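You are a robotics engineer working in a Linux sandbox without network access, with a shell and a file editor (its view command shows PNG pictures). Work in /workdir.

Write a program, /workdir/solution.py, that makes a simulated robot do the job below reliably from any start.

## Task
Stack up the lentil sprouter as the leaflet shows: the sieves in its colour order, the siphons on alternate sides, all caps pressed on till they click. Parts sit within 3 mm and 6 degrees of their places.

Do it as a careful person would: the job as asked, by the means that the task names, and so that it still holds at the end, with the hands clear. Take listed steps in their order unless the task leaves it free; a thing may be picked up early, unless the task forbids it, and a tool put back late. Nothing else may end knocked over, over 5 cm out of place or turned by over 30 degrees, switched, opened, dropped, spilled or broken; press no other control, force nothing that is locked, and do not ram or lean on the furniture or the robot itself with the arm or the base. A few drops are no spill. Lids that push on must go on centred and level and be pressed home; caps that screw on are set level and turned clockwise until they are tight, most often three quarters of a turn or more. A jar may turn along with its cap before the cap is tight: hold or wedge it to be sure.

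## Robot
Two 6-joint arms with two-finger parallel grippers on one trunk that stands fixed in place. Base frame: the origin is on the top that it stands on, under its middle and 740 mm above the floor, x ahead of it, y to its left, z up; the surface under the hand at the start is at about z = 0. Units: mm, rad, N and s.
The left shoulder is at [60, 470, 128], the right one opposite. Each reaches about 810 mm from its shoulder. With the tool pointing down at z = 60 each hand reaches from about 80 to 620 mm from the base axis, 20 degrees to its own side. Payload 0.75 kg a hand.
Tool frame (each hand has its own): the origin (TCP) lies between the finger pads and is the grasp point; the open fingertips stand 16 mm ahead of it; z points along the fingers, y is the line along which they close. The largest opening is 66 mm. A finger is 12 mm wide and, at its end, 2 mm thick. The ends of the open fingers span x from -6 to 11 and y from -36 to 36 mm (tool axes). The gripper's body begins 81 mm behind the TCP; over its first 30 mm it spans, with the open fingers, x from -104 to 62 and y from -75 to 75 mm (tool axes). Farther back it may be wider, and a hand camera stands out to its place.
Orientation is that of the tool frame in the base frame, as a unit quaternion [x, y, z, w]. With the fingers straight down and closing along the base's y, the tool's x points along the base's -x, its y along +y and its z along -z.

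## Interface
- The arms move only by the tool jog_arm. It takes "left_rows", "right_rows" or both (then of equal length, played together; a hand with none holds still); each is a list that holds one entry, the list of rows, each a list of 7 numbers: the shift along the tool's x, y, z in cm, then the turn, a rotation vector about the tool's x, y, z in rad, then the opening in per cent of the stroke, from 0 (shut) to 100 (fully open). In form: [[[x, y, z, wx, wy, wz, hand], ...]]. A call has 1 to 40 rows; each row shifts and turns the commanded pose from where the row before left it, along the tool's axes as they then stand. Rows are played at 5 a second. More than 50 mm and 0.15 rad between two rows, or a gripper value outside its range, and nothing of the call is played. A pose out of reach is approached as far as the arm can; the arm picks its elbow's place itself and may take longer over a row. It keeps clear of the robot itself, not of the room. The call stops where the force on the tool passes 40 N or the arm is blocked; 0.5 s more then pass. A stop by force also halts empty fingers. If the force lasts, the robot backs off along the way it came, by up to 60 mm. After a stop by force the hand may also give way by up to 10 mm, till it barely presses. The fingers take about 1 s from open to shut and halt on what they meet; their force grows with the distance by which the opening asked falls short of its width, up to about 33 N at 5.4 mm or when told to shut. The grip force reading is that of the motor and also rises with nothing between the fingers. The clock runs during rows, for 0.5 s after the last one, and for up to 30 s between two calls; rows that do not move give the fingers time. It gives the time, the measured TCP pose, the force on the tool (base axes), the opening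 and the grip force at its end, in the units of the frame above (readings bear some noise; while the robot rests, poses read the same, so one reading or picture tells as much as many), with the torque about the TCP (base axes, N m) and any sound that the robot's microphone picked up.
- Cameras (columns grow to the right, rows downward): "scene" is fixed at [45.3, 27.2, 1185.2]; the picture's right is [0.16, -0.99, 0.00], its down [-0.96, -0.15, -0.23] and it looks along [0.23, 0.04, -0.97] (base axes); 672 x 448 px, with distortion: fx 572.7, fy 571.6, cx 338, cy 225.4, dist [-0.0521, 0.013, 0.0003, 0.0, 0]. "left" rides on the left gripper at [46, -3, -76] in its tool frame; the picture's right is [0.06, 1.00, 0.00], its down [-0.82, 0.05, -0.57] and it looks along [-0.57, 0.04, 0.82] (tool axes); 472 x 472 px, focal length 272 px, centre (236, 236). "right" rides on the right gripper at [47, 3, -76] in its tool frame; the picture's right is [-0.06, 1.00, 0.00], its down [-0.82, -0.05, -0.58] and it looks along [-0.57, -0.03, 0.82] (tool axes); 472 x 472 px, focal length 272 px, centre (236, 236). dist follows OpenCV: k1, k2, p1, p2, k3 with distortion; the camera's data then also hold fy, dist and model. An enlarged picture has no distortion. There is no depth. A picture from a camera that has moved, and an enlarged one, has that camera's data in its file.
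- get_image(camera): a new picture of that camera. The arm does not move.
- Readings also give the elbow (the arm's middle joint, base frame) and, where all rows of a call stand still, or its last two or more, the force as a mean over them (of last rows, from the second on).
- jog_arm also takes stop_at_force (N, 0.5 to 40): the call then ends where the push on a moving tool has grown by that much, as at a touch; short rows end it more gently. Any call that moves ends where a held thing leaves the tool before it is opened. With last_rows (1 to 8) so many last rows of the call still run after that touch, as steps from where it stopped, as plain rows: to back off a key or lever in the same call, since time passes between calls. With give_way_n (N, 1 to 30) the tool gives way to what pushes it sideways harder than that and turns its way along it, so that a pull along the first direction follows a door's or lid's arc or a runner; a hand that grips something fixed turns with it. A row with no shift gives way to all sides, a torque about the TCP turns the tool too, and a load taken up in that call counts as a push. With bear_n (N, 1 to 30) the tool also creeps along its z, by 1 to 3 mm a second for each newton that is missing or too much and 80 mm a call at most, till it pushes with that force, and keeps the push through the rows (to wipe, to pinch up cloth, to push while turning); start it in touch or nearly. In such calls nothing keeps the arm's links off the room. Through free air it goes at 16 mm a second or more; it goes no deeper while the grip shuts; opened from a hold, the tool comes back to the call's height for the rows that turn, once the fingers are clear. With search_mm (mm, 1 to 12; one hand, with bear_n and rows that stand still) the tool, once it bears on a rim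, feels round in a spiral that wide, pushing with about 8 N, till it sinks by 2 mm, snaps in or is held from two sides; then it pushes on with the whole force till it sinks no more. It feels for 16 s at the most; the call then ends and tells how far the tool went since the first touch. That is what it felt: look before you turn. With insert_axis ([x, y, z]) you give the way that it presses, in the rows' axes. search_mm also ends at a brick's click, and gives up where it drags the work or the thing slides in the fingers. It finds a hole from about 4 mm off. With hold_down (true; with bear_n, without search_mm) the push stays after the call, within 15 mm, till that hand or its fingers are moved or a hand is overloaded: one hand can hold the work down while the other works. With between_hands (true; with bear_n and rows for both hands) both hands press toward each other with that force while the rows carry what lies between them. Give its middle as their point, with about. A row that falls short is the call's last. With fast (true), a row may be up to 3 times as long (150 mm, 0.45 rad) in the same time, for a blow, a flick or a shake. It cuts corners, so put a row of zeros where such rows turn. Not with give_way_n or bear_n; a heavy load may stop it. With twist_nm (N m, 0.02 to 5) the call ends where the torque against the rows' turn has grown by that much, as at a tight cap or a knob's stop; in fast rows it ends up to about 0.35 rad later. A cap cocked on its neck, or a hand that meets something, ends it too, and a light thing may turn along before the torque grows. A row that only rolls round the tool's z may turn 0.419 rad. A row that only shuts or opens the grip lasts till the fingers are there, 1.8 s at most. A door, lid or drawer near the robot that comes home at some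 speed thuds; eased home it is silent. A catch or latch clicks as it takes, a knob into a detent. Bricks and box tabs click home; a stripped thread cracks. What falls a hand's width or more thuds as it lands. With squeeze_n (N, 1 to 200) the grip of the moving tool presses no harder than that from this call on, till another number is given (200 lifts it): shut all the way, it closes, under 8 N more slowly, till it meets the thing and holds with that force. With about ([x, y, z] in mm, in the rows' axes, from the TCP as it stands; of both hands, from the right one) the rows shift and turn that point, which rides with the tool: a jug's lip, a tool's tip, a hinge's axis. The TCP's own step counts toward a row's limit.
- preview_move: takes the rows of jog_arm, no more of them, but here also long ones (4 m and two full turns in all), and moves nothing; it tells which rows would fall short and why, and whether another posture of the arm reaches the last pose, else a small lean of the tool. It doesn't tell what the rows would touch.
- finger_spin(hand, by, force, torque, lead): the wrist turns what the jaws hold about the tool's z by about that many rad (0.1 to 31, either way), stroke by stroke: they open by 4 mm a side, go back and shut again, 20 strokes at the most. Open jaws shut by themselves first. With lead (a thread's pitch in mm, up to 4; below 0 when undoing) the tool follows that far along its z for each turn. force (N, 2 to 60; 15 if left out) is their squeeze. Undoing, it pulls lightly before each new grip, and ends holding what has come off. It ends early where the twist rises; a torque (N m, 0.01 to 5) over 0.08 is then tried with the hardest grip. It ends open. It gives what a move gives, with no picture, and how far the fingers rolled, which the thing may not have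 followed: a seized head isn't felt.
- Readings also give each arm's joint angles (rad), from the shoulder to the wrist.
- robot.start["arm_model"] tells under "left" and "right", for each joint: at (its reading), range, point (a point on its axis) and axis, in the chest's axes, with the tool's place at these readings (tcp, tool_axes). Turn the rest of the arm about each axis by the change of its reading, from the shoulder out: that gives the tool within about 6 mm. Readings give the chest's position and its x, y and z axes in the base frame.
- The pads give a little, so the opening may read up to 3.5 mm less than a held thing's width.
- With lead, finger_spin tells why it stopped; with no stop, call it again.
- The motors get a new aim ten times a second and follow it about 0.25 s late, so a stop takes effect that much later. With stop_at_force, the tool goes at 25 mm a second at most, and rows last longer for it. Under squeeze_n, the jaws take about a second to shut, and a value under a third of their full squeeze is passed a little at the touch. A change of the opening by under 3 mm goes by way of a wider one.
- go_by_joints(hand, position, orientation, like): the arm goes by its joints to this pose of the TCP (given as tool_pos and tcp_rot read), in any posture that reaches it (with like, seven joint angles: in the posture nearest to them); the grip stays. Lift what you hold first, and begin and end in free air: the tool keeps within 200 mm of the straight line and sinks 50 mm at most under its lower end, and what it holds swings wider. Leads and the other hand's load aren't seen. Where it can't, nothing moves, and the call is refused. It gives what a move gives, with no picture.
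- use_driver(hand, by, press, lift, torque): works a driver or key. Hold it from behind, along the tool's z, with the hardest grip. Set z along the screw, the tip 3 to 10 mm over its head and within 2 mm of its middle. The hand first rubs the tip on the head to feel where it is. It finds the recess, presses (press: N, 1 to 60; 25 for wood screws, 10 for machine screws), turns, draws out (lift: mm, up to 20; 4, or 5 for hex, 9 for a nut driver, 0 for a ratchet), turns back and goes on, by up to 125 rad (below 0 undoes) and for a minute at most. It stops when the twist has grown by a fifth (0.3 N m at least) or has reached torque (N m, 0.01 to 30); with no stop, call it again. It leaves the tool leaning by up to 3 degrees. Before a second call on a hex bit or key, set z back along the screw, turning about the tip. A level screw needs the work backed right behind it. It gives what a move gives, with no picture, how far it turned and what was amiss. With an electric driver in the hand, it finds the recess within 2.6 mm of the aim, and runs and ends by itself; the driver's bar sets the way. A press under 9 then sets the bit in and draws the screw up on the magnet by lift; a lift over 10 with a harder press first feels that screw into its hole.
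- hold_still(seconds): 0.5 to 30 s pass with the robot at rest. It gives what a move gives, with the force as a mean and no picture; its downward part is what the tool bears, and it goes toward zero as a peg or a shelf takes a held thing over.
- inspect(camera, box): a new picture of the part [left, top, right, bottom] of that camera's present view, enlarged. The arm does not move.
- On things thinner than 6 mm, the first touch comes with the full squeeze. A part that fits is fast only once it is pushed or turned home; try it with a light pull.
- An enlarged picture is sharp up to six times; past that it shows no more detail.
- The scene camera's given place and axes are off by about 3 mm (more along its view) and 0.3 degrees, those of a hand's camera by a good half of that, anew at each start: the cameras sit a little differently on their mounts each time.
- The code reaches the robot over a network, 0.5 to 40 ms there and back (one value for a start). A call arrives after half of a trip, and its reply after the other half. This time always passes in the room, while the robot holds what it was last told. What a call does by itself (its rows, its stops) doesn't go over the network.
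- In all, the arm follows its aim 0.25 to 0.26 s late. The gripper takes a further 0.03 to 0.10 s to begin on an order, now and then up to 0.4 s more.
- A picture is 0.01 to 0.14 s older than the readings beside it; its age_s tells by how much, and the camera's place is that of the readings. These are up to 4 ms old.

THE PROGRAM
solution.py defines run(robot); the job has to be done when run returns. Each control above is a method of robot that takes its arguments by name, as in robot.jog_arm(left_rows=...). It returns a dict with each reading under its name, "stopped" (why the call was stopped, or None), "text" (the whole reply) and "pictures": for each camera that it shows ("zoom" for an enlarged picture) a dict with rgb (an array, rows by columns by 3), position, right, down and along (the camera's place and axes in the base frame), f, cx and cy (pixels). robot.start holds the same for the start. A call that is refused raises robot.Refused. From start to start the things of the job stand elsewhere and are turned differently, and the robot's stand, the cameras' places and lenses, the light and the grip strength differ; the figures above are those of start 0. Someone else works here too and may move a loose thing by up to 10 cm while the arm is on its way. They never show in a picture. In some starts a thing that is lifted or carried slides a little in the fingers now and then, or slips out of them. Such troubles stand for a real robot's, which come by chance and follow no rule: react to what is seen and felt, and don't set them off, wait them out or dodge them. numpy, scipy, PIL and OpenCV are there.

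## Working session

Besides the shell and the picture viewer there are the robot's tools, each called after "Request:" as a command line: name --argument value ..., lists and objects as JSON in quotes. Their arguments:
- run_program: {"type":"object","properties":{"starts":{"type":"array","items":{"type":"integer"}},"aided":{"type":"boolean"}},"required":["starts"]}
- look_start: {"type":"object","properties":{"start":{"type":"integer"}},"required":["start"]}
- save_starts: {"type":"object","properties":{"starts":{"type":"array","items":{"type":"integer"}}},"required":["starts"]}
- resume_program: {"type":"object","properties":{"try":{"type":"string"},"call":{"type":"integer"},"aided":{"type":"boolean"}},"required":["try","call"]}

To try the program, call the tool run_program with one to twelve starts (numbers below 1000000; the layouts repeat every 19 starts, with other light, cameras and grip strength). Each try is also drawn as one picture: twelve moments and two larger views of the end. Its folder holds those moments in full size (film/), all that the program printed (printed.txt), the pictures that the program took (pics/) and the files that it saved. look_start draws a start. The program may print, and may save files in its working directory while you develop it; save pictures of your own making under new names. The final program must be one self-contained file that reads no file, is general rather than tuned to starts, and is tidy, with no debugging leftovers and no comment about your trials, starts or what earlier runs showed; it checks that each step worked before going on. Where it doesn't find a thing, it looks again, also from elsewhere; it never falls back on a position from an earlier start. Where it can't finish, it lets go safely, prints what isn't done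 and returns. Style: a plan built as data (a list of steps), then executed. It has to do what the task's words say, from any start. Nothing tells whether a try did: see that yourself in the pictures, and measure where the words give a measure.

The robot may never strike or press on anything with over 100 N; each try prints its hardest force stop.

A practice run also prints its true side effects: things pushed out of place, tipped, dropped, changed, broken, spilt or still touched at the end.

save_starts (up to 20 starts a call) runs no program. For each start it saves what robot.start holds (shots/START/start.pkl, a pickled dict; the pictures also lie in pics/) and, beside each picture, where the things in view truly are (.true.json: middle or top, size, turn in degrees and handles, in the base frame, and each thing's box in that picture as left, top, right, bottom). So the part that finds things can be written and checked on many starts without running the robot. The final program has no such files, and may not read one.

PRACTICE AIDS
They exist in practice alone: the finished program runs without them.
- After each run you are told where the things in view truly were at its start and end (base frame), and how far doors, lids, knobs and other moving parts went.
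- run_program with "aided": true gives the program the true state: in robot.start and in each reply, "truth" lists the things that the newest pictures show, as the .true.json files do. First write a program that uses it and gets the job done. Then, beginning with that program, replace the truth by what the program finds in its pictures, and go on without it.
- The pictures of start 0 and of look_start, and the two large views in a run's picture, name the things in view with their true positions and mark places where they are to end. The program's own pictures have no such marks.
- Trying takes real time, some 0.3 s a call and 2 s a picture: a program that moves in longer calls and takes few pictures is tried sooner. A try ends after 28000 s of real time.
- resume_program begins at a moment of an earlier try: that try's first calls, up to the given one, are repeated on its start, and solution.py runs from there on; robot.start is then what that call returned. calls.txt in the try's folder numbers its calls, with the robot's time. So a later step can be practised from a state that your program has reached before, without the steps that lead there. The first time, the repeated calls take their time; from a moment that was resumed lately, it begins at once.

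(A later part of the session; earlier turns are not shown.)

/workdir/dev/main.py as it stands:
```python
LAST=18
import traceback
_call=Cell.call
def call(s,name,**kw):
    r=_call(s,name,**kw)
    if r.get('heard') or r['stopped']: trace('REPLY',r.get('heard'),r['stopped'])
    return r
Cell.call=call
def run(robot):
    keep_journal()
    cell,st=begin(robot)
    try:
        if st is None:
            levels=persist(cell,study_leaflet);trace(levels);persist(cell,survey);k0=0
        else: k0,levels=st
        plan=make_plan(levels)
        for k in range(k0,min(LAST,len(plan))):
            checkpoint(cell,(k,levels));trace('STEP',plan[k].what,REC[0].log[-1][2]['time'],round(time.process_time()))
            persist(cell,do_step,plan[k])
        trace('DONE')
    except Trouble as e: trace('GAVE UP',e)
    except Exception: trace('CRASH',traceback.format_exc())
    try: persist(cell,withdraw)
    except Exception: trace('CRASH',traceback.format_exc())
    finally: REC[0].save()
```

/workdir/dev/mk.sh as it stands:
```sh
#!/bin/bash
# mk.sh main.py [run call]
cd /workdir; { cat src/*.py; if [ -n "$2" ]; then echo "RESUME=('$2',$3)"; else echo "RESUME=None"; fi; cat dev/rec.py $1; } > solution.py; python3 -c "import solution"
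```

```bash
cd /workdir && cat src/a_geom.py src/b_shape.py src/c_fit.py
```

```text
"""Stacks up the lentil sprouter as its leaflet shows.

run() reads the leaflet, turns it into a list of steps and carries them out one by one. The arms
are soft and their readings are off, so one hand fits each part while the other hand's camera
watches. Outlines fitted to the pictures feed one Kalman filter over the arms, cameras and parts.
"""

import itertools
import re
from dataclasses import dataclass
from functools import cache

import cv2
import numpy as np
from scipy.linalg import block_diag
from scipy.sparse.csgraph import dijkstra
from scipy.spatial.transform import Rotation

# ---------------------------------------------------------------- poses (mm, rad)

UP = np.array([0.0, 0.0, 1.0])
DEG = np.pi / 180
norm = np.linalg.norm
inv = np.linalg.inv


def rot(vector):
    return cv2.Rodrigues(np.asarray(vector, float))[0]


def rotvec(matrix):
    return Rotation.from_matrix(matrix[:3, :3]).as_rotvec()


def pose(place=(0, 0, 0), turn=None):
    result = np.eye(4)
    result[:3, 3] = place
    if turn is not None:
        result[:3, :3] = turn
    return result


def flat(x, y, z=0.0, yaw=0.0):
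    return pose((x, y, z), rot(UP * yaw))


def shifted(frame, by):
    return pose(by) @ frame


def apply(frame, points):
    return np.asarray(points, float) @ frame[:3, :3].T + frame[:3, 3]


def yaw_of(frame):
    return np.arctan2(frame[1, 0], frame[0, 0])


def tilt_of(frame):
    return np.arccos(np.clip(frame[2, 2], -1, 1))


def wrap(angle, period=2 * np.pi):
    return (angle + period / 2) % period - period / 2


def unit(vectors):
    return vectors / np.maximum(norm(vectors, axis=-1, keepdims=True), 1e-9)


def nudged(frame, step):
    """The frame shifted by step[:3] and turned about its own origin by step[3:]."""
    return pose(frame[:3, 3] + step[:3], rot(step[3:]) @ frame[:3, :3])


def offset(frame, origin):
    """The step that nudges origin onto frame."""
    return np.r_[frame[:3, 3] - origin[:3, 3], rotvec(frame[:3, :3] @ origin[:3, :3].T)]


def skew(v):
    return np.array([[0, -v[2], v[1]], [v[2], 0, -v[0]], [-v[1], v[0], 0.0]])


def lever(arm):
    """Carries a small step of a rigid body to a point that lies arm further on."""
    result = np.eye(6)
    result[:3, 3:] = -skew(arm)
    return result


def spread(shift, turn):
    """A covariance of small steps from standard deviations, each one number or three."""
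    return np.diag(np.r_[np.ones(3) * shift, np.ones(3) * turn] ** 2)


def twice(turn):
    """Turns both halves of a small step into other axes."""
    return np.kron(np.eye(2), turn[:3, :3])


# ---------------------------------------------------------------- shapes of the parts

class Solid:
    """A convex profile of (radius, height) points swept round a rectangle or a point."""

    def __init__(self, profile, core=(0, 0), x=0.0):
        self.profile = np.array(profile, float)
        self.core = np.array(core, float)
        self.centre = np.array([x, 0.0])
        sides = unit(np.roll(self.profile, -1, 0) - self.profile)
        self.normals = np.c_[sides[:, 1], -sides[:, 0]]
        self.limits = (self.normals * self.profile).sum(1)
        self.rings = [np.vstack(columns) for columns in zip(*[
            self.ring(i) for i, (radius, _) in enumerate(self.profile) if radius > FILLED])]

    def ring(self, index):
        """Points along one edge, their tangents and the normals of the two faces there."""
        radius, height = self.profile[index]
        places, outward = [], []
        for quarter, signs in enumerate(QUARTERS):
            out = np.array([np.cos(quarter * np.pi / 2), np.sin(quarter * np.pi / 2)])
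            reach = self.core[1 - quarter % 2] + min(radius, 0)
            for along in spaced(-reach, reach, 2.5):
                places.append(out * (self.core + radius) + along * np.array([-out[1], out[0]]))
                outward.append(out)
            for angle in spaced(0, np.pi / 2, 1.5 / max(radius, 0.1)) + quarter * np.pi / 2:
                outward.append(np.array([np.cos(angle), np.sin(angle)]))
                places.append(self.core * signs + radius * outward[-1])
        outward, ones = np.array(outward), np.ones(len(places))
        faces = [np.c_[outward * n[0], ones * n[1]] for n in self.normals[[index - 1, index]]]
        return (np.c_[places + self.centre, ones * height],
                np.c_[-outward[:, 1], outward[:, 0], 0 * ones], *faces)

    def outline(self, eye):
        """Points, tangents and outward normals of the contour as seen from eye."""
        points, tangents, before, after = self.rings
        rays = eye - points
        turning = (rays * before).sum(1) * (rays * after).sum(1) < 0
        pieces = [(points[turning], tangents[turning], (before + after)[turning])]
        for low, high, normal in zip(self.profile, np.roll(self.profile, -1, 0), self.normals):
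            if abs(normal[0]) < 0.3 or min(low[0], high[0]) <= 0 or norm(high - low) < 2.5:
                continue
            for signs, side in itertools.product(QUARTERS, (1, -1)):
                corner = self.centre + self.core * signs
                toward = eye[:2] - corner
                cosine = (low[0] - normal[1] * (eye[2] - low[1]) / normal[0]) / norm(toward)
                angle = np.arctan2(toward[1], toward[0]) + side * np.arccos(np.clip(cosine, -1, 1))
                out = np.array([np.cos(angle), np.sin(angle)])
                if abs(cosine) < 1 and (out * signs > 0).all():
                    a, b = (np.r_[corner + out * end[0], end[1]] for end in (low, high))
                    shares = spaced(0, 1, 1.5 / norm(b - a))[:, None]
                    pieces.append((a + shares * (b - a), unit(b - a) + 0 * shares,
                                   np.r_[out * normal[0], normal[1]] + 0 * shares))
        return [np.vstack(columns) for columns in zip(*pieces)]

    def distance(self, points):
        """About how far points lie outside the solid; below zero inside."""
        dx = np.abs(points[..., 0] - self.centre[0]) - self.core[0]
        dy = np.abs(points[..., 1]) - self.core[1]
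        radius = np.hypot(np.maximum(dx, 0), np.maximum(dy, 0)) + np.minimum(np.maximum(dx, dy), 0)
        return np.max([radius * n[0] + points[..., 2] * n[1] - limit
                       for n, limit in zip(self.normals, self.limits)], axis=0)

    def hides(self, points, eye, margin):
        """Which points lie behind the solid, grown by margin, as seen from eye."""
        rays = unit(eye - points)
        rays[np.abs(rays) < 1e-6] = 1e-6
        wide = self.core + self.profile[:, 0].max()
        low = np.r_[self.centre - wide, self.profile[:, 1].min()] - max(margin, 0)
        high = np.r_[self.centre + wide, self.profile[:, 1].max()] + max(margin, 0)
        a, b = (low - points) / rays, (high - points) / rays
        enter, leave = np.maximum(np.minimum(a, b).max(1), 0), np.maximum(a, b).min(1)
        crossing = np.flatnonzero(leave > enter)
        lengths = np.linspace(enter[crossing], leave[crossing], 32)[..., None]
        hidden = np.zeros(len(points), bool)
        hidden[crossing] = (self.distance(points[crossing] + lengths * rays[crossing]) < margin).any(0)
        return hidden


QUARTERS = np.array([(1, 1), (-1, 1), (-1, -1), (1, -1)])
FILLED = -100.0


def spaced(low, high, step):
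    count = int(round((high - low) / step))
    return low + (np.arange(count) + 0.5) * (high - low) / max(count, 1)


def block(length, width, corner, bottom, top, bevel=0.0, wall=None, x=0.0):
    """A box with round corners; with wall, only a frame of that thickness."""
    inner = FILLED if wall is None else corner - wall
    profile = [(inner, bottom), (corner, bottom), (corner, top - bevel)]
    profile += [(corner - bevel, top)] if bevel else []
    profile += [(inner + bevel, top), (inner, top - bevel)] if wall and bevel else [(inner, top)]
    return Solid(profile, (length / 2 - corner, width / 2 - corner), x)


def post(width, bottom, top, bevel=0.0, wall=None, x=0.0):
    return block(width, width, width / 2, bottom, top, bevel, wall, x)


# Each colour's hue, as log(red / green) and log(blue / green), and the way in which its
# red, green and blue differ from those of the table.
COLOURS = {"white": ((0.08, -0.12), (-0.45, 0.2, 1)), "red": ((1.1, -0.35), (0.6, -1, -0.3)),
           "green": ((-0.25, -0.42), (-1, 1, 0.2)), "blue": ((-0.2, 0.3), (-1, 0, 1)),
           "orange": ((0.6, -0.72), (1, 0.3, -0.3)), "purple": ((0.33, 0.33), (-0.3, -0.5, 1)),
           "yellow": ((0.2, -1.05), (0.3, 1, -0.3))}


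def hue_of(rgb):
    logs = np.log(rgb + 10)
    return logs[..., ::2] - logs[..., 1:2]


def colour_of(rgb):
    distances = [norm(hue_of(rgb) - hue, axis=-1) for hue, _ in COLOURS.values()]
    return np.array(list(COLOURS))[np.argmin(distances, axis=0)]


@dataclass(eq=False)
class Shape:
    name: str
    colour: str
    solids: list            # what stands out from the background
    marks: list = ()        # details that show by their shading alone
    milky: list = ()        # what hardly shows but hides what lies behind it
    clear: list = ()        # what neither shows nor hides
    period: float = 0.0     # the turn after which its outline is the same; 0 if round
    ways: int = 18          # in how many turns about its axis it may be fitted
    level: float = 0.0      # the height of its outline as seen from above
    likeness: float = 0.7   # how well an outline must match to be taken for it

    def __post_init__(self):
        self.opaque = [*self.solids, *self.marks]
        self.screens = [*self.opaque, *self.milky]
        whole = [*self.screens, *self.clear]
        self.hull = np.array([[*s.centre, *s.core, *s.profile.min(0), *s.profile.max(0)] for s in whole])
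        self.skin = np.vstack([s.rings[0][::min(7, len(s.rings[0]) // 16)] for s in whole])
        self.girth = (self.hull[:, 3] + self.hull[:, 6]).max()
        self.turns = [flat(0, 0, 0, 2 * np.pi * k / self.ways) for k in range(self.ways)]

    def tint(self, height):
        """How its colour differs from its background: the table or, higher up, the grey stack."""
        (red, blue), tint = COLOURS[self.colour]
        if height > 25 and self.colour in ("orange", "yellow"):
            tint = np.array([red, 0, blue]) - (red + blue) / 3
        return unit(np.array(tint, float))


RIM, FOOT, FLOOR = 40.0, 7.0, 7.2
SIPHON_X, SIPHON_TOP, BED_X = 42.0, 20.2, -17.6
LID_TOP, HANDLE_X, COLLAR_X, COLLAR_TOP, VENT_X, VENT_TOP = 11.6, 4.9, -35.9, 20.4, 40.1, 20.0
FUNNEL_NECK, FUNNEL_TIP = 31.7, 42.4

PAN = Shape("drip pan", "green",
            [block(123, 88, 2.5, 10.8, RIM, 1.1, 3.9), block(140, 104.7, 12, 9.8, 10.8)],
            [block(140, 104.7, 12, 0, 9.8)], period=np.pi, ways=1, level=8, likeness=0.8)
TRAY = Shape("tray", "white", [block(120.2, 85.2, 8.6, 36.3, RIM, 0.2, 3.04)],
             [block(2.4, 75.4, 1, FLOOR, 14.5, 0.6, x=23.3), post(7.7, FLOOR, SIPHON_TOP, 1, x=SIPHON_X)],
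             [block(113, 78, 5, 0, FLOOR)], [block(120, 85, 8, FOOT, RIM, wall=3)],
             period=np.pi, ways=1, level=39)
LID = Shape("lid", "green", [block(120, 84.9, 2, FOOT, LID_TOP, 1.8), block(112.5, 78.3, 4.2, 0, FOOT)],
            [post(21.7, LID_TOP, COLLAR_TOP, 0.8, 4.6, x=COLLAR_X),
             post(7.7, LID_TOP, VENT_TOP, 1, x=VENT_X),
             block(13.3, 35.2, 4, LID_TOP, 29.3, 2.2, x=HANDLE_X)],
            period=np.pi, ways=1, level=8)
FUNNEL = Shape("funnel", "white",
               [Solid([(FILLED, 0), (25, 0), (25, 15.2), (9.8, FUNNEL_NECK), (FILLED, FUNNEL_NECK)])],
               [post(12, FUNNEL_NECK, FUNNEL_TIP, 1)], level=10)
CAP = Shape("siphon cap", "red", [post(15, 0, 18.2, 1.5)], level=9)
VENT = Shape("vent cap", "white", [post(21.4, 0, 14.9, 2)], level=7)
LEAFLET = Shape("leaflet", "white", [block(420, 297, 1, -2, 0)], clear=[block(420, 297, 1, -40, 0)])
SIEVES = {colour: Shape(colour + " sieve", colour, [block(76, 76, 5.7, 0, 5)],
                        [post(11.8, 5, 18.4, 0.8)], period=np.pi / 2, ways=2, level=3)
          for colour in ("blue", "green", "orange", "purple", "yellow")}
PARTS = {PAN: 1, TRAY: 5, LID: 1, **dict.fromkeys(SIEVES.values(), 1), FUNNEL: 1, VENT: 1, CAP: 5}

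TABLE_TOP = Shape("table", "white", [block(900, 1500, 1, -100, 0)]), flat(330, 50)
WALL = Shape("wall", "white", [block(2000, 2000, 1, 0, 2000)])
# The robot's own camera post and the feet of its arms.
FIXTURES = [(Shape("fixture", "white", [solid]), flat(*place)) for solid, place in (
    (post(110, 0, 90), (0, 0)), (post(70, 0, 900), (-5, 0)),
    *itertools.product((post(200, 0, 8), post(135, 0, 85)), ((60, 470), (60, -470))))]


# ---------------------------------------------------------------- fitting shapes to a picture

class View:
    """A picture without distortion, and the camera that took it."""

    def __init__(self, picture, lens):
        self.rgb = picture["rgb"].astype(np.float32)
        self.focal = picture["f"]
        self.centre = np.array([picture["cx"], picture["cy"]]) - 0.5
        self.lens = lens
        self.camera = lens.frame
        self.blocked = np.zeros(self.rgb.shape[:2], np.uint8)
        self.claimed = np.zeros(self.rgb.shape[:2], np.float32)
        self.balls = np.zeros((0, 4))

    @property
    def eye(self):
        return self.camera[:3, 3]

    def local(self, points):
        return (points - self.eye) @ self.camera[:3, :3]

    def pixels(self, points):
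        local = self.local(points)
        return self.centre + self.focal * local[..., :2] / np.maximum(local[..., 2:], 1.0)

    def scale(self, point):
        """Pixels to a millimetre at that point."""
        return self.focal / max(self.local(point)[2], 60.0)

    def shows(self, pixels, border=2):
        size = np.array(self.blocked.shape[::-1])
        whole = np.clip(np.round(pixels), 0, size - 1).astype(int)
        inside = ((pixels >= border) & (pixels <= size - 1 - border)).all(-1)
        return inside & (self.blocked[whole[..., 1], whole[..., 0]] == 0)

    def sees(self, points, covers=()):
        """Which points are in the picture, with neither an arm nor a cover before them."""
        seen = self.shows(self.pixels(points)) & ~behind_balls(self.balls, points, self.eye)
        seen[seen] = ~hidden_by(covers, points[seen], self.eye, 1.0)
        return seen


def behind_balls(balls, points, eye):
    rays, centres = points - eye, balls[:, :3] - eye
    along = unit(rays) @ centres.T
    return (((centres ** 2).sum(1) - along ** 2 < balls[:, 3] ** 2)
            & (along < norm(rays, axis=1)[:, None]) & (along > 0)).any(1)


def camera_of(picture):
    axes = np.array([picture[name] for name in ("right", "down", "along")]).T
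    return pose(picture["position"], Rotation.from_matrix(axes).as_matrix())


def sample(image, pixels):
    """Values of image between its pixels; pixels is rows x columns x 2."""
    return cv2.remap(image, pixels.astype(np.float32), None, cv2.INTER_LINEAR,
                     borderMode=cv2.BORDER_REPLICATE)


def hidden_by(bodies, points, eye, margin):
    hidden = np.zeros(len(points), bool)
    for solids, frame in bodies:
        back = inv(frame)
        for solid in solids:
            hidden |= solid.hides(apply(back, points), apply(back, eye), margin)
    return hidden


def silhouette(view, shape, frame):
    """The outline of a shape and of its marks: points, normals in the picture and tints."""
    eye = apply(inv(frame), view.eye)
    pieces = [solid.outline(eye) for solid in shape.opaque]
    points, tangents, outward = (np.vstack(columns) @ frame[:3, :3].T for columns in zip(*pieces))
    points += frame[:3, 3]
    tinted = np.arange(len(points)) < sum(len(piece[0]) for piece in pieces[:len(shape.solids)])
    pixels = view.pixels(points)
    normals = unit(view.pixels(points + 0.1 * tangents) - pixels)[:, ::-1] * (1, -1)
    normals *= np.sign((normals * (view.pixels(points + 0.1 * outward) - pixels)).sum(1))[:, None]
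    behind = points + unit(outward) * 0.7 + 200 * unit(points - view.eye)
    facing, outer = ~hidden_by([(shape.opaque, frame)], np.r_[points, behind],
                               view.eye, -0.15).reshape(2, -1)
    tinted &= outer
    return points[facing], normals[facing], np.outer(tinted[facing], shape.tint(frame[2, 3]))


def contour(view, shape, frame, covers=()):
    """The visible part of the silhouette, and its share of the whole."""
    points, normals, tints = silhouette(view, shape, frame)
    seen = view.sees(points, covers)
    return points[seen], normals[seen], tints[seen], seen.mean()


def edges_across(view, pixels, normals, tints, reach):
    """The strongest colour steps on each normal: their distances (pixels) and merits (0 to 1)."""
    steps = np.arange(-np.ceil(reach) - 1.5, np.ceil(reach) + 2, 0.5)
    lines = pixels[:, None] + steps[:, None] * normals[:, None]
    sideways = (normals[:, ::-1] * (1, -1))[:, None]
    colours = sum(sample(view.rgb, lines + k * sideways) for k in (-1.2, 0, 1.2)) / 3
    change = (colours[:, :-3] - colours[:, 3:]) / (
        (colours[:, :-3] + colours[:, 3:]).mean(2, keepdims=True) / 2 + 25)
    change = 1.8 * change - 0.8 * change.mean(2, keepdims=True)
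    size = norm(change, axis=2)
    left, middle, right = size[:, :-2], size[:, 1:-1], size[:, 2:]
    peak = (middle >= left) & (middle > right) & (middle > 0.05) & view.shows(lines[:, 2:-3], 1)
    agrees = (change[:, 1:-1] * tints[:, None]).sum(2) / (middle + 1e-6)
    merits = peak * middle / (middle + 0.2) * np.clip(0.55 + 2 * agrees, 0.15, 1)
    merits *= 1 - sample(view.claimed, lines[:, 2:-3])
    places = steps[2:-3] + 0.25 + 0.25 * (left - right) / np.minimum(left + right - 2 * middle, -1e-6)
    best = np.argsort(-merits, axis=1)[:, :5]
    merits = np.take_along_axis(merits, best, 1)
    return np.where(merits > 0, np.take_along_axis(places, best, 1), 0), merits


def edge_rates(view, points, normals, origin):
    """How far each outline point moves along its normal (pixels) as its body is nudged."""
    local = view.local(points)
    slope = np.c_[normals, -(normals * local[:, :2]).sum(1) / local[:, 2]] * view.focal / local[:, 2:]
    slope = slope @ view.camera[:3, :3].T
    return np.c_[slope, np.cross(points - origin, slope)]


WORTH = 40.0        # how many independent points a long outline is worth
SWELL = 0.7         # how far blur may move a whole outline, in widths of an edge


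@dataclass
class Fit:
    pose: np.ndarray
    support: float = 0.0        # share of the visible outline that lies on an edge
    detail: float = 0.0         # how strongly the marks show
    share: float = 0.0          # share of the outline that is visible
    colour: np.ndarray = None
    overrun: float = 0.0        # share of the outline beyond which that colour goes on
    information: np.ndarray = None
    pull: np.ndarray = None


def fit(view, shape, guess, doubt, covers, start, reach):
    """Moves a shape from start until its outline lies on edges.

    guess and its covariance doubt hold the result in place where the picture does not. Blur may
    swell or shrink the whole outline, so that is fitted too, as a seventh unknown.
    """
    frame, scale = start, view.scale(start[:3, 3])
    finest = max(0.7, 0.22 * scale)
    stiffness = block_diag(inv(doubt), (SWELL * finest) ** -2)
    for widths in np.geomspace(max(reach * 0.6, finest), finest, 12).reshape(3, 4):
        points, normals, tints, share = contour(view, shape, frame, covers)
        pixels, tinted = view.pixels(points), tints.any(1)
        if tinted.sum() < 6:
            return Fit(frame)
        places, merits = edges_across(view, pixels, normals, tints, 2 * widths[0] + 1)
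        rates = np.c_[edge_rates(view, points, normals, frame[:3, 3]), tinted]
        strayed, step, rows = np.r_[offset(frame, guess), 0], np.zeros(7), np.arange(len(points))
        for width in np.repeat(widths, 2):
            misses = places - (rates @ step)[:, None]
            likely = merits * np.exp(-0.5 * (misses / width) ** 2)
            chosen = likely.argmax(1)
            weights = likely[rows, chosen] / (width * finest) * WORTH / (len(points) + 2 * WORTH)
            information = rates.T @ (rates * weights[:, None])
            step = np.linalg.solve(information + stiffness,
                                   rates.T @ (weights * places[rows, chosen]) - stiffness @ strayed)
        frame = nudged(frame, step[:6])
    information -= np.outer(information[6], information[6]) / (information + stiffness)[6, 6]
    matched = likely.max(1)
    beside = np.array([pixels + way * scale * normals for way in (-3, 3)])
    inside, outside = sample(view.rgb, beside[:, tinted])
    colour = np.median(inside, 0)
    return Fit(frame, np.minimum(matched[tinted] / 0.4, 1).mean(),
               matched[~tinted].sum() / ((~tinted).sum() + 10), share, colour,
               np.mean(colour_of(outside) == colour_of(colour)),
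               information[:6, :6], (stiffness @ (strayed + step))[:6])


def slopes(rgb, tint, blur):
    """The directions in which a picture loses that tint; clear edges all count alike."""
    likeness = np.log(rgb + 25) @ (1.8 * tint - 0.8 * tint.mean()).astype(np.float32)
    slope = -np.dstack(np.gradient(cv2.GaussianBlur(likeness, (0, 0), blur))[::-1])
    return slope / (norm(slope, axis=2, keepdims=True) + np.float32(0.07 / blur))


def starts_near(view, shape, guess, doubt, covers):
    """The likeliest poses on a grid that spans the doubt, and the grid's pitch in pixels."""
    points, normals, tints, _ = contour(view, shape, guess, covers)
    picked = np.flatnonzero(tints.any(1))
    picked = picked[::len(picked) // 70 + 1]
    if len(picked) < 6:
        return [], 0.0
    points, normals = points[picked], normals[picked]
    root = np.linalg.cholesky(doubt)
    _, sizes, ways = np.linalg.svd(edge_rates(view, points, normals, guess[:3, 3]) @ root)
    sizes = sizes * np.sqrt(2 / len(points)) + 1e-6
    if sizes[0] < 1.5:
        return [guess], 1 + 2 * sizes[0]
    pitch = 2.0
    while np.prod(2 * (counts := (3.5 * sizes / pitch).astype(int)) + 1) > 30000:
        pitch *= 1.1
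    pegs = np.indices(2 * counts + 1).reshape(6, -1).T - counts
    pegs = pegs[norm(pegs * pitch / sizes, axis=1) < 3.8]
    grid = pegs * pitch / sizes
    steps = grid @ ways @ root.T
    turns = Rotation.from_rotvec(steps[:, 3:]).as_matrix().transpose(0, 2, 1)
    pixels = view.pixels((points - guess[:3, 3]) @ turns + (guess[:3, 3] + steps[:, :3])[:, None])
    slope = slopes(view.rgb, shape.tint(guess[2, 3]), 0.6 * pitch)
    scores = (sample(slope, pixels) * normals).sum(2).mean(1) - 0.004 * (grid ** 2).sum(1)
    starts = []
    while len(starts) < 3 and scores.max() > 0.05:
        best = scores.argmax()
        starts.append(nudged(guess, steps[best]))
        scores[scores < 0.6 * scores[best]] = 0
        scores[norm(pegs - pegs[best], axis=1) < 2.2] = 0
    return starts, 2 * pitch + 0.5


def locate(view, shape, guess, doubt, covers=()):
    starts, reach = starts_near(view, shape, guess, doubt, covers)
    return max((fit(view, shape, guess, doubt, covers, start, reach) for start in starts),
               key=lambda result: result.support, default=Fit(guess))


def from_above(view, level, cell=1.5):
    """The picture redrawn as a map of the plane at that height; None if it shows no table."""
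    (near, far), (right, left) = TABLE
    grid = np.dstack(np.meshgrid(np.arange(near, far, cell), np.arange(left, right, -cell), [level]))
    pixels = view.pixels(grid)
    shown = view.shows(pixels)
    if shown.sum() < 2000 or view.eye[2] < level + 60:
        return None
    part = np.ix_(*[np.arange(kept.min(), kept.max() + 1) for kept in np.nonzero(shown)])
    cx, cy = (view.eye - grid[part][0, 0])[:2] * (1, -1) / cell + 0.5
    picture = dict(rgb=sample(view.rgb, pixels[part]), f=(view.eye[2] - level) / cell, cx=cx, cy=cy)
    plan = View(picture, view.lens)
    plan.camera, plan.blocked = pose(view.eye, np.diag([1, -1, -1])), ~shown[part]
    return plan, grid[part]


def likely_places(view, shape, most, height):
    """Level poses at that height where the picture looks like this shape, the best first."""
    mapped = from_above(view, height + shape.level)
    if mapped is None:
        return []
    plan, grid = mapped
    middle = grid[~plan.blocked].mean(0)
    half = int(1.3 * norm(shape.skin, axis=1).max() * plan.scale(middle)) + 3
    slope = slopes(plan.rgb, shape.tint(height), 1.5) * ~plan.blocked[..., None]
    slope = cv2.copyMakeBorder(slope, half, half, half, half, cv2.BORDER_CONSTANT)
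    yaws, scores = np.arange(0, max(shape.period, DEG), 5 * DEG), []
    for yaw in yaws:
        points, normals, tints = silhouette(plan, shape, flat(*middle[:2], height, yaw))
        pixels = plan.pixels(points) - plan.pixels(middle) + 0.7 * normals
        columns, rows = np.clip(np.round(pixels).astype(int).T + half, 0, 2 * half)
        stencil = np.zeros((2 * half + 1, 2 * half + 1, 2), np.float32)
        np.add.at(stencil, (rows, columns), normals * tints.any(1)[:, None] / tints.any(1).sum())
        scores.append(cv2.matchTemplate(slope, stencil, cv2.TM_CCORR))
    best, places = np.max(scores, axis=0), []
    while len(places) < most and best.max() > 0.2:
        row, column = np.unravel_index(best.argmax(), best.shape)
        yaw = yaws[np.argmax([score[row, column] for score in scores])]
        places.append(flat(*grid[row, column, :2], height, yaw))
        cv2.circle(best, (int(column), int(row)), half // 3 + 2, 0, -1)
    return places
```

```bash
cd /workdir && cat src/d_arm.py src/e_belief.py dev/rec.py dev/main0.py dev/surv.py
```

```text
# ---------------------------------------------------------------- the arms

AXES = np.array([(0, 0, 1), (0, 1, 0), (0, 1, 0), (0, 0, 1), (0, 1, 0), (0, 0, 1)], float)
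LINKS = np.array([(0, 0, 0), (59.55, 0, 300), (0, 0, 200), (0, 0, 100), (0, 0, 104.8), (0, 0, 95)])
LOWEST = np.array([-2.9, -1.2, 0.36, -2.9, 0.25, -2.9])
HIGHEST = np.array([2.9, 1.17, 2.75, 2.9, 2.12, 2.9])
DOWN = np.diag([-1.0, 1.0, -1.0, 1.0])
STROKE = 66.0
TABLE = ((20, 720), (-600, 720))

# What is unknown of an arm: its joints' zeros, their bending under load, where its base
# stands, and a remainder at the tool that changes from place to place.
ZEROS, BENDING, BASE, SLACK = slice(0, 6), slice(6, 12), slice(12, 15), slice(15, 21)
SLACK_DOUBT = spread(0.8, 0.25 * DEG)
ARM_DOUBT = block_diag(spread(np.array([1.5, 1, 1]) * DEG, np.array([3.5, 2.5, 2.5]) * DEG),
                       spread(0.05 * DEG, 0.4 * DEG), np.diag([6, 6, 4]) ** 2, SLACK_DOUBT)
LENS_DOUBT = spread((1.5, 1.5, 3), 0.25 * DEG)


def chain(joints):
    """The tool's pose and the joints' places and axes, all from the shoulder."""
    turn, place, places, axes = np.eye(3), np.zeros(3), [], []
    for axis, link, angle in zip(AXES, LINKS, joints):
        places.append(place)
        axes.append(turn @ axis)
        turn = turn @ rot(axis * angle)
        place = place + turn @ link
    return pose(place, turn), np.array(places), np.array(axes)


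def unchain(tool):
    """Joint angles for a tool pose; beyond reach the elbow comes out straight."""
    x, y, z = tool[:3, 3] - LINKS[4:, 2].sum() * tool[:3, 2]
    upper, fore, kink = norm(LINKS[1]), LINKS[2:4, 2].sum(), np.arctan2(*LINKS[1, ::2])
    cosine = (x * x + y * y + z * z - upper ** 2 - fore ** 2) / (2 * upper * fore)
    elbow = np.arccos(np.clip(cosine, -1, 1))
    waist = np.arctan2(y, x)
    raised = np.arctan2(np.hypot(x, y), z) - np.arctan2(np.sin(elbow), upper / fore + np.cos(elbow))
    wrist = (rot(UP * waist) @ rot(AXES[1] * (raised + elbow))).T @ tool[:3, :3]
    return np.array([waist, raised - kink, elbow + kink, np.arctan2(wrist[1, 2], wrist[0, 2]),
                     tilt_of(wrist), np.arctan2(wrist[2, 1], -wrist[2, 0])])


def loads(joints):
    """The hand's weight as a torque on each joint, in hand weights times 100 mm."""
    _, places, axes = chain(joints)
    arms = places[5] - places
    return (axes[:, 1] * arms[:, 0] - axes[:, 0] * arms[:, 1]) / 100


def sag_and_friction(joints):
    """How far each joint hangs from its aim, and how far to either side of that it sticks."""
    load = loads(joints)
    return (load * (0, 4.9, 2, 8, 3, 0) / 1000,
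            ((2, 4.5, 3, 2, 3, 2.5) + abs(load) * (0, 3.2, 1, 2, 1, 0)) / 1000)


@cache
def hand_balls(gap):
    """Balls (centre and radius, in the tool's frame) that fill the fingers and the hand."""
    balls = [(x, side * (gap / 2 + y), 15 - back, radius)
             for side in (1, -1) for back in (0, 5, 11, 19, 29, 42)
             for radius in [0.9 + 0.17 * back]
             for x, y in ((-1.9 - 0.36 * back + radius, radius),
                          (8 + 0.19 * back - radius, 1.6 + 0.48 * back - radius))]
    balls += [(x, side * (gap / 2 + y), z, 19) for side in (1, -1)
              for x, y, z in ((-15, 15, -52), (5, 22, -52), (-12, 26, -80), (8, 26, -80))]
    balls += [(0, y, -115, 34) for y in (-40, 0, 40)]
    balls += [(40, 0, -98, 22), (-50, 0, -125, 25), (-80, 0, -112, 33), (0, 0, -160, 40)]
    return np.array(balls)


FINGER = np.array([(8.6, -0.4, 16.4), (8.6, 2.4, 16.4), (-2.8, -0.4, 16.4), (-30, -0.4, -55),
                   (19, 22, -40), (29, 50, -55), (-45, 50, -55)])


class Arm:
    """One arm: its readings, the pose that it is told, and the errors of its model."""

    def __init__(self, cell, name, side):
        self.cell, self.name, self.side = cell, name, side
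        self.shoulder = np.array([60.0, 470.0 * side, 128.0])
        self.errors = np.zeros(len(ARM_DOUBT))
        self.slot = cell.belief.enrol(self, ARM_DOUBT)
        self.opening = self.gap = STROKE
        self.load = self.grasp = None
        self.balked = []        # postures that came to nothing in the present step
        start = cell.robot.start
        self.joints = self.told(self.tool_in(start))
        self.lose_step()
        self.mount = inv(self.tool_in(start)) @ camera_of(start["pictures"][name])
        self.lens = Body(cell.belief, self.mount, twice(self.mount) @ LENS_DOUBT @ twice(self.mount).T, self)

    @property
    def other(self):
        return next(arm for arm in self.cell.arms if arm is not self)

    def tool_in(self, reply):
        return pose(reply[self.name + "_tool_pos"],
                    Rotation.from_quat(reply[self.name + "_tcp_rot"]).as_matrix())

    def told(self, tool):
        """The joint angles that the robot itself links with a tool pose."""
        return unchain(shifted(tool, -self.shoulder))

    def nominal(self, joints):
        return shifted(chain(joints)[0], self.shoulder)

    def tool_at(self, joints):
        """Where the tool truly is at these readings."""
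        bent = joints + self.errors[ZEROS] + self.errors[BENDING] * loads(joints)
        return nudged(shifted(self.nominal(bent), self.errors[BASE]), self.errors[SLACK])

    def joints_for(self, tool):
        """The readings at which the tool truly has this pose."""
        bent = self.told(shifted(nudged(tool, -self.errors[SLACK]), -self.errors[BASE]))
        joints = bent - self.errors[ZEROS]
        return joints - self.errors[BENDING] * loads(joints)

    @property
    def frame(self):
        return self.tool_at(self.joints)

    def rates(self):
        tool, places, axes = chain(self.joints + self.errors[ZEROS])
        by_joint = np.vstack([np.cross(axes, tool[:3, 3] - places).T, axes.T])
        rates = np.zeros((6, len(self.cell.belief.doubt)))
        rates[:, self.slot] = np.c_[by_joint, by_joint * loads(self.joints), np.eye(6, 3), np.eye(6)]
        return rates

    def correct(self, step):
        self.errors += step

    def note(self, tool):
        """Takes in a reading of the tool's pose."""
        joints = self.told(tool)
        way = norm((joints - self.joints) * (400, 400, 300, 200, 200, 100))
        kept = np.exp(-way / 2000 - (way / 200) ** 2)
        self.errors[SLACK] *= kept
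        self.cell.belief.fade(self.slot[SLACK], kept, SLACK_DOUBT)
        self.joints = joints

    def balls(self, joints, gap):
        """Balls that fill the hand and, after them, the arm."""
        places, hand = chain(joints + self.errors[ZEROS])[1], hand_balls(round(gap))
        upper_arm = rot(UP * joints[0]) @ rot(AXES[1] * joints[1]) @ UP * LINKS[1, 2]
        limbs = self.shoulder + self.errors[BASE] + np.vstack([
            np.linspace(places[4], places[2], 7), np.linspace(upper_arm, 0, 5, endpoint=False)])
        return np.c_[np.vstack([apply(self.tool_at(joints), hand[:, :3]), limbs]),
                     np.r_[hand[:, 3], np.full(len(limbs), 42)]]

    def off_own_foot(self, joints, gap):
        """How far the hand is outside the zone round the arm's foot that the robot will not enter."""
        hand = hand_balls(round(gap))
        return (norm(apply(chain(joints)[0], hand[:, :3]) + UP * 71, axis=1) - 0.75 * hand[:, 3]).min() - 114

    def way_up(self, place):
        """The direction in which the hand leaves a place: up and, near the arm's foot, outward."""
        outward = (place - self.shoulder) * (1, 1, 0)
        return UP + unit(outward) * np.clip((175 - norm(outward)) / 70, 0, 0.7)

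    def line(self, *tools):
        """Joint angles along straight lines through these tool poses."""
        path = [self.joints_for(tools[0])]
        for start, end in zip(tools, tools[1:]):
            step = offset(end, start)
            count = int(norm(step * (1, 1, 1, 200, 200, 200)) / 15) + 1
            path += [self.joints_for(nudged(start, step * k / count)) for k in range(1, count + 1)]
        return path

    def aims_along(self, path, pace):
        """One aim a row that takes the joints along path in spite of sag and friction."""
        path = np.array([self.joints, *path])
        path = np.vstack([np.linspace(a, b, 5) for a, b in zip(path, path[1:])])
        tools = [chain(joints)[0] for joints in path]
        steps = np.array([offset(b, a) for a, b in zip(tools, tools[1:])])
        lengths = np.max([norm(steps[:, :3], axis=1), 300 * norm(steps[:, 3:], axis=1),
                          280 * abs(np.diff(path, axis=0)).max(1)], axis=0)
        marks = np.r_[0, np.cumsum(lengths + 1e-9)]
        speeds = [0.35, 0.7, *np.ones(max(0, int(np.ceil(marks[-1] / pace - 2.2)))), 0.7, 0.35, 0.1]
        lead = self.told(self.aim) - self.joints + sag_and_friction(self.joints)[0]
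        aims, last = [self.told(self.aim)], self.joints
        for mark in np.cumsum(speeds) / sum(speeds) * marks[-1]:
            joints = np.array([np.interp(mark, marks, angles) for angles in path.T])
            sag, friction = sag_and_friction(joints)
            stuck = np.clip(lead, -friction - 0.004, friction + 0.004) * np.exp(-30 * abs(joints - last))
            lead = np.clip(lead + 4 * (joints - last),
                           np.minimum(-friction, stuck), np.maximum(friction, stuck))
            step = offset(chain(joints - sag + lead)[0], chain(aims[-1])[0])
            count = 1 + int(max(norm(step[:3]) / 48, norm(step[3:]) / 0.145))
            aims += list(np.linspace(aims[-1], joints - sag + lead, count + 1)[1:])
            last = joints
        return aims[1:]

    def play(self, aims, **options):
        """Sends joint aims as rows, rounded as the robot rounds them."""
        for first in range(0, len(aims), 40):
            rows = []
            for joints in aims[first:first + 40]:
                step = inv(self.aim) @ self.nominal(joints)
                shift, turn = np.round(step[:3, 3] / 10, 2), np.round(rotvec(step), 4)
                self.aim = self.aim @ pose(10 * shift, rot(turn))
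                rows.append([float(v) for v in (*shift, *turn, 100 * self.opening / STROKE)])
            reply = self.cell.call("jog_arm", **{self.name + "_rows": [rows]}, **options)
            if options or reply["stopped"] or any("out of reach" in key for key in reply):
                for arm in self.cell.arms:
                    arm.lose_step()
            if not options and (reply["stopped"] or abs(self.joints - joints).max() > 0.15):
                self.balked.append(joints)
                raise Trouble(f"the {self.name} arm stopped short")
        return reply

    def follow(self, path, pace=36.0):
        return self.play(self.aims_along(path, pace))

    def move(self, *tools, pace=12.0):
        return self.follow(self.line(self.frame, *tools)[1:], pace)

    def grip(self, opening):
        rows = int(abs(opening - self.gap) / 12) + 3
        self.opening = opening
        return self.play([self.told(self.aim)] * rows)

    def lose_step(self):
        """After a stop the robot picks the commanded pose itself; this is a guess at it."""
        self.aim = self.nominal(self.joints - sag_and_friction(self.joints)[0])
        self.in_step = False

    def get_in_step(self):
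        """Makes the robot's commanded pose known again; needs free air round the hand."""
        if self.in_step:
            return
        self.lose_step()
        self.cell.call("go_by_joints", hand=self.name, position=self.aim[:3, 3].tolist(),
                       orientation=Rotation.from_matrix(self.aim[:3, :3]).as_quat().tolist())
        self.in_step = True

    def posture(self, bearing, radius, height, lean=0.0, roll=0.0):
        """Joint angles by degrees toward the other arm, reach, height, outward lean and roll."""
        turn = rot(AXES[1] * -lean * DEG) @ DOWN[:3, :3] @ rot(UP * roll * self.side * DEG)
        return unchain(flat(0, 0, 0, -self.side * bearing * DEG)
                       @ pose((radius, 0, height - self.shoulder[2]), turn))


# ---------------------------------------------------------------- what is believed

class Trouble(Exception):
    """A step did not work; it may be tried again."""


class Belief:
    """One Kalman filter over the errors of the arms, the cameras and the things."""

    def __init__(self):
        self.doubt = np.zeros((0, 0))
        self.members = []

    def enrol(self, member, doubt):
        self.members.append(member)
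        self.doubt = block_diag(self.doubt, doubt)
        return np.arange(len(self.doubt) - len(doubt), len(self.doubt))

    def fade(self, slot, kept, fresh):
        self.doubt[slot] *= kept
        self.doubt[:, slot] *= kept
        self.doubt[np.ix_(slot, slot)] += (1 - kept ** 2) * fresh

    def loosen(self, bodies, doubt):
        """Allows that these bodies have moved as one, about the place of the first."""
        rates = np.zeros((len(self.doubt), 6))
        for body in bodies:
            rates[body.slot] = lever(body.local[:3, 3] - bodies[0].local[:3, 3])
        self.doubt += rates @ doubt @ rates.T

    def between(self, body, other):
        """How the errors show in the pose of body relative to other, and that pose's doubt."""
        rates = body.rates() - lever(body.place - other.frame[:3, 3]) @ other.rates()
        return rates, rates @ self.doubt @ rates.T

    def absorb(self, rates, step, information, pull):
        """Takes in a fit that lay step away from what was expected; far ones count less."""
        noise = spread(0.15 + 0.05 * norm(step[:3]), 0.1 * DEG + 0.05 * norm(step[3:]))
        gain = self.doubt @ rates.T @ inv(np.eye(6) + information @ (rates @ self.doubt @ rates.T + noise))
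        change = gain @ (information @ step + pull)
        self.doubt -= gain @ information @ rates @ self.doubt
        self.doubt = (self.doubt + self.doubt.T) / 2
        for member in self.members:
            member.correct(change[member.slot])

    def tie(self, body, other, seat, play):
        """Takes in that body has the pose seat on other, but for some play."""
        self.absorb(self.between(body, other)[0], offset(other.frame @ seat, body.frame), inv(play), 0)


class Body:
    """Something with a pose, in the room or riding on a hand."""

    def __init__(self, belief, local, doubt, hand=None, shape=None):
        self.belief, self.local, self.hand, self.shape = belief, local, hand, shape
        self.slot = belief.enrol(self, doubt)
        self.merit = 0.0        # how well it has matched its shape
        self.facing = 0.0       # how sure it is that its ends are not mixed up

    @property
    def frame(self):
        return self.hand.frame @ self.local if self.hand else self.local

    @property
    def place(self):
        return self.frame[:3, 3]

    def rates(self):
        if self.hand is None:
            return np.eye(6, len(self.belief.doubt), self.slot[0])
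        tool = self.hand.frame
        rates = lever(self.place - tool[:3, 3]) @ self.hand.rates()
        rates[:, self.slot] = twice(tool)
        return rates

    def correct(self, step):
        self.local = nudged(self.local, step)

    def pass_to(self, hand):
        """From now on it rides on that hand or, with None, rests in the room."""
        frame, change = self.frame, np.eye(len(self.belief.doubt))
        change[self.slot] = (twice(hand.frame).T @ self.belief.between(self, hand)[0] if hand
                             else self.rates())
        self.belief.doubt = change @ self.belief.doubt @ change.T
        self.hand, self.local = hand, inv(hand.frame) @ frame if hand else frame



import pickle,time,sys
np.set_printoptions(precision=2,suppress=True,linewidth=200)
class Rec:
    def __init__(s,robot):
        s._r=robot;s.start=robot.start;s.Refused=robot.Refused;s.log=[('start',{},s._strip(robot.start))]
    def _strip(s,r):
        return {**{k:v for k,v in r.items() if k!='pictures'},'pictures':{c:{k:v for k,v in p.items() if k!='rgb'} for c,p in (r.get('pictures') or {}).items()}}
    def __getattr__(s,n):
        if n.startswith('_'): raise AttributeError(n)
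        def f(**kw):
            r=getattr(s._r,n)(**kw);s.log.append((n,kw,s._strip(r)));return r
        return f
    def save(s): pickle.dump(s.log,open('log.pkl','wb'));pickle.dump(JOURNAL,open('journal.pkl','wb'))
import builtins,io,os
SHAPES={s.name:s for s in [*PARTS,LEAFLET]}
REC=[None]
def trace(*a): a[0]=="" or print(f'[{len(REC[0].log)-1+REC[0].first}]' if REC[0] else '',*a,file=TR,flush=True)
TR=open('trace.txt','w') if not os.path.exists('src') else sys.stdout
SEENFITS=[None,{}]
def show(tag):
    view,fits=SEENFITS
    trace(tag,'H' if view.lens.hand else 'S',*['%s %.2f/%.2f'%(t.shape.name[:5],f.support,f.share) for t,f in fits.items()])
    im=cv2.resize(view.rgb[...,::-1].astype(np.uint8),None,fx=2,fy=2,interpolation=cv2.INTER_CUBIC)
    for (t,f),col in zip(fits.items(),[(255,0,255),(255,255,0),(0,255,255)]*9):
        for u in view.pixels(contour(view,t.shape,t.frame)[0]): cv2.circle(im,tuple(np.round(((u+.5)*2-.5)*16).astype(int)),16,col,-1,cv2.LINE_AA,4)
    if REC[0]: cv2.imwrite('v%04d_%s_%s.jpg'%(len(REC[0].log)-1+REC[0].first,view.lens.hand.name[0] if view.lens.hand else 'S',tag),im)
class Pk(pickle.Pickler):
    def persistent_id(s,o):
        if isinstance(o,Shape): return o.name
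        if isinstance(o,Rec): return 'robot'
        if isinstance(o,type) and o.__name__ in globals() and globals()[o.__name__] is o and o.__module__==Rec.__module__: return 'class '+o.__name__
class Un(pickle.Unpickler):
    def persistent_load(s,n): return REC[0] if n=='robot' else globals()[n[6:]] if n.startswith('class ') else SHAPES[n]
def checkpoint(cell,state):
    a=cell.arms[0]
    if REC[0].log[-1][0]!='jog_arm': cell.call('hold_still',seconds=.5)
    Pk(open('ck%d.pkl'%(len(REC[0].log)-1+REC[0].first),'wb')).dump((cell,state));pass
def begin(robot):
    robot=REC[0]=Rec(robot);robot.first=0
    if RESUME:
        robot.first=RESUME[1];return Un(open('/workdir/runs/%s/ck%d.pkl'%RESUME,'rb')).load()
    return Cell(robot),None
def truth_of(thing,base):
    if not REC[0]: return ''
    for n,k,r in REC[0].log[::-1][:3]:
        T=r.get('truth') or []
        def near(b):
            c=apply(b.frame,(0,0,b.shape.skin[:,2].max()/2));L=[t for t in T if b.shape.name in t['name'].replace(' seed','') and norm(c-t['centre'])<22]
            return min(L,key=lambda t:norm(c-t['centre']),default=None),c
        (a,ca),(b,cb)=near(thing),near(base)
        if a and b: return 'err %s tilt %s'%((ca-cb)-np.subtract(a['centre'],b['centre']),a['tilt'])
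    return ''

JOURNAL=[];DEPTH=[0]
def enc(a):
    if isinstance(a,Body): return ('body',a.shape.name,a.frame.copy(),a.hand and a.hand.name)
    if isinstance(a,Arm): return ('arm',a.name)
    if isinstance(a,View): return ('view',a.index)
    if isinstance(a,Cell): return ('cell',)
    if isinstance(a,Belief): return ('belief',)
    if isinstance(a,Grasp): return ('grasp',a.tool,a.width)
    if isinstance(a,Fitting): return ('list',[enc(a.thing),enc(a.base),enc(a.step.seat),enc(a.arm)])
    if isinstance(a,list): return ('list',[enc(x) for x in a])
    if isinstance(a,dict): return ('raw',None)
    return ('raw',a)
def journalled(f,name):
    def g(*a,**k):
        if DEPTH[0]==0 and REC[0]: JOURNAL.append((name,len(REC[0].log)-1,[enc(x) for x in a]))
        DEPTH[0]+=1
        try: r=f(*a,**k)
        finally: DEPTH[0]-=1
        if isinstance(r,View): r.index=len(REC[0].log)-1;SEENFITS[:]=r,{}
        if name=='Cell.review': SEENFITS[1].update(r)
        return r
    return g
def keep_journal():
    for n in 'Cell.call Cell.view_from Cell.zoom Cell.track Cell.review Cell.measure Cell.take_stock Cell.discover Cell.discover_leaflet Cell.forget Belief.loosen Belief.tie Body.pass_to Fitting.misfit'.split():
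        c,m=n.split('.');setattr(globals()[c],m,journalled(getattr(globals()[c],m),n))
    for n in('attach','show'): globals()[n]=journalled(globals()[n],n)
LAST=0
import traceback
_call=Cell.call
def call(s,name,**kw):
    r=_call(s,name,**kw)
    if r.get('heard') or r['stopped']: trace('REPLY',r.get('heard'),r['stopped'])
    return r
Cell.call=call
def run(robot):
    keep_journal()
    cell,st=begin(robot)
    try:
        if st is None:
            levels=persist(cell,study_leaflet);trace(levels);persist(cell,survey);k0=0
        else: k0,levels=st
        plan=make_plan(levels)
        for k in range(k0,min(LAST,len(plan))):
            checkpoint(cell,(k,levels));trace('STEP',plan[k].what,REC[0].log[-1][2]['time'],round(time.process_time()))
            persist(cell,do_step,plan[k])
        trace("DONE",*["\n%s %s"%(t.shape.name,t.place) for t in cell.things])
    except Trouble as e: trace('GAVE UP',e)
    except Exception: trace('CRASH',traceback.format_exc())
    try: persist(cell,withdraw)
    except Exception: trace('CRASH',traceback.format_exc())
    finally: REC[0].save()
# compare survey results with the other surveys of the same layout
import glob,re,sys,numpy as np,collections
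def read(f):
    out=[]
    for l in open(f):
        if 'STEP' in l or 'DONE' in l: break
        m=re.match(r'\[\d+\] (add|forget) (.*?) \[(.*)\]',l)
        if m and m[2]!='leaflet':
            p=np.array(m[3].split(),float)
            if m[1]=='add': out.append((m[2],p))
            else: out.pop(min(range(len(out)),key=lambda i:np.linalg.norm(out[i][1]-p)+1e3*(out[i][0]!=m[2])))
    return out
ref=collections.defaultdict(list)
num=lambda f:int(f.split('start')[1].split('/')[0])
for f in glob.glob('runs/02[1268]*/trace.txt'): ref[num(f)%19]+=read(f)
for r in sys.argv[1:]:
  for f in sorted(glob.glob(f'runs/{r}*/trace.txt')):
    R=read(f);t=open(f).read()
    odd=[(n,p) for n,p in R if not any(n==m and np.linalg.norm(p-q)<40 for m,q in ref[num(f)%19])]
    print(num(f),num(f)%19,len(R),'views',t.count('stock'),'leaflet ok' if "('green', np.True_), ('orange', np.False_), ('blue', np.True_), ('yellow', np.False_), ('purple', np.True_)" in t else 'LEAFLET?',odd,re.findall(r'(?:forget|TROUBLE|GAVE|CRASH).*',t))
```

```bash
cd /workdir && bash dev/mk.sh dev/main0.py && ls runs | tail -14 && cat runs/037_start121/printed.txt | tail -40 | cut -c1-400
```

```text
036_start64
036_start66
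036_start97
037_start118
037_start119
037_start120
037_start121
037_start122
037_start123
037_start124
037_start125
037_start126
037_start127
038_start121
Stopped, as no green sieve is to be seen. Not done: green sieve, siphon cap 1, tray 2, orange sieve, siphon cap 2, tray 3, blue sieve, siphon cap 3, tray 4, yellow sieve, siphon cap 4, tray 5, purple sieve, siphon cap 5, lid, funnel, vent cap.
```

Request:
run_program --starts '[124]' --aided true

```text
start 124: the program ran to its end; ended at 86 s after 30 calls; force stops 0; side effects: none; picture: runs/039_start124/film.png
truly, at the start (base frame, mm): drip pan middle [393.0, 70.0, 20.0], turned -90.0 degrees; sprouting tray middle [124.0, -102.0, 20.0], turned -51.0 degrees; green seed sieve middle [138.0, 208.0, 9.0], turned -104.0 degrees; sprouting tray middle [233.0, -304.0, 20.0], turned 41.0 degrees; orange seed sieve middle [302.0, 214.0, 9.0], turned -100.0 degrees; sprouting tray middle [395.0, -150.0, 20.0], turned -86.0 degrees; blue seed sieve middle [417.0, 447.0, 9.0], turned -135.0 degrees; sprouting tray middle [411.0, -408.0, 20.0], turned -154.0 degrees; yellow seed sieve middle [468.0, 267.0, 9.0], turned -75.0 degrees; sprouting tray middle [600.0, -153.0, 20.0], turned -47.0 degrees; purple seed sieve middle [211.0, 408.0, 9.0], turned -8.0 degrees; sprouter lid middle [560.0, -268.0, 15.0], turned 142.0 degrees; watering funnel middle [243.0, -13.0, 21.0], turned -104.0 degrees; siphon cap middle [361.0, 282.0, 9.0], turned 61.0 degrees; siphon cap middle [308.0, -35.0, 9.0], turned -99.0 degrees; siphon cap middle [200.0, 33.0, 9.0], turned -146.0 degrees
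truly, at the end (base frame, mm): drip pan middle [393.0, 70.0, 20.0], turned -90.0 degrees; sprouting tray middle [124.0, -102.0, 20.0], turned -51.0 degrees; green seed sieve middle [138.0, 208.0, 9.0], turned -104.0 degrees; sprouting tray middle [233.0, -304.0, 20.0], turned 41.0 degrees; orange seed sieve middle [302.0, 214.0, 9.0], turned -100.0 degrees; sprouting tray middle [395.0, -150.0, 20.0], turned -86.0 degrees; blue seed sieve middle [417.0, 447.0, 9.0], turned -135.0 degrees; sprouting tray middle [411.0, -408.0, 20.0], turned -154.0 degrees; yellow seed sieve middle [468.0, 267.0, 9.0], turned -75.0 degrees; sprouting tray middle [600.0, -153.0, 20.0], turned -47.0 degrees; purple seed sieve middle [211.0, 408.0, 9.0], turned -8.0 degrees; sprouter lid middle [560.0, -268.0, 15.0], turned 142.0 degrees; watering funnel middle [243.0, -13.0, 21.0], turned -104.0 degrees; siphon cap middle [361.0, 282.0, 9.0], turned 61.0 degrees; siphon cap middle [308.0, -35.0, 9.0], turned -99.0 degrees; siphon cap middle [200.0, 33.0, 9.0], turned -146.0 degrees
```

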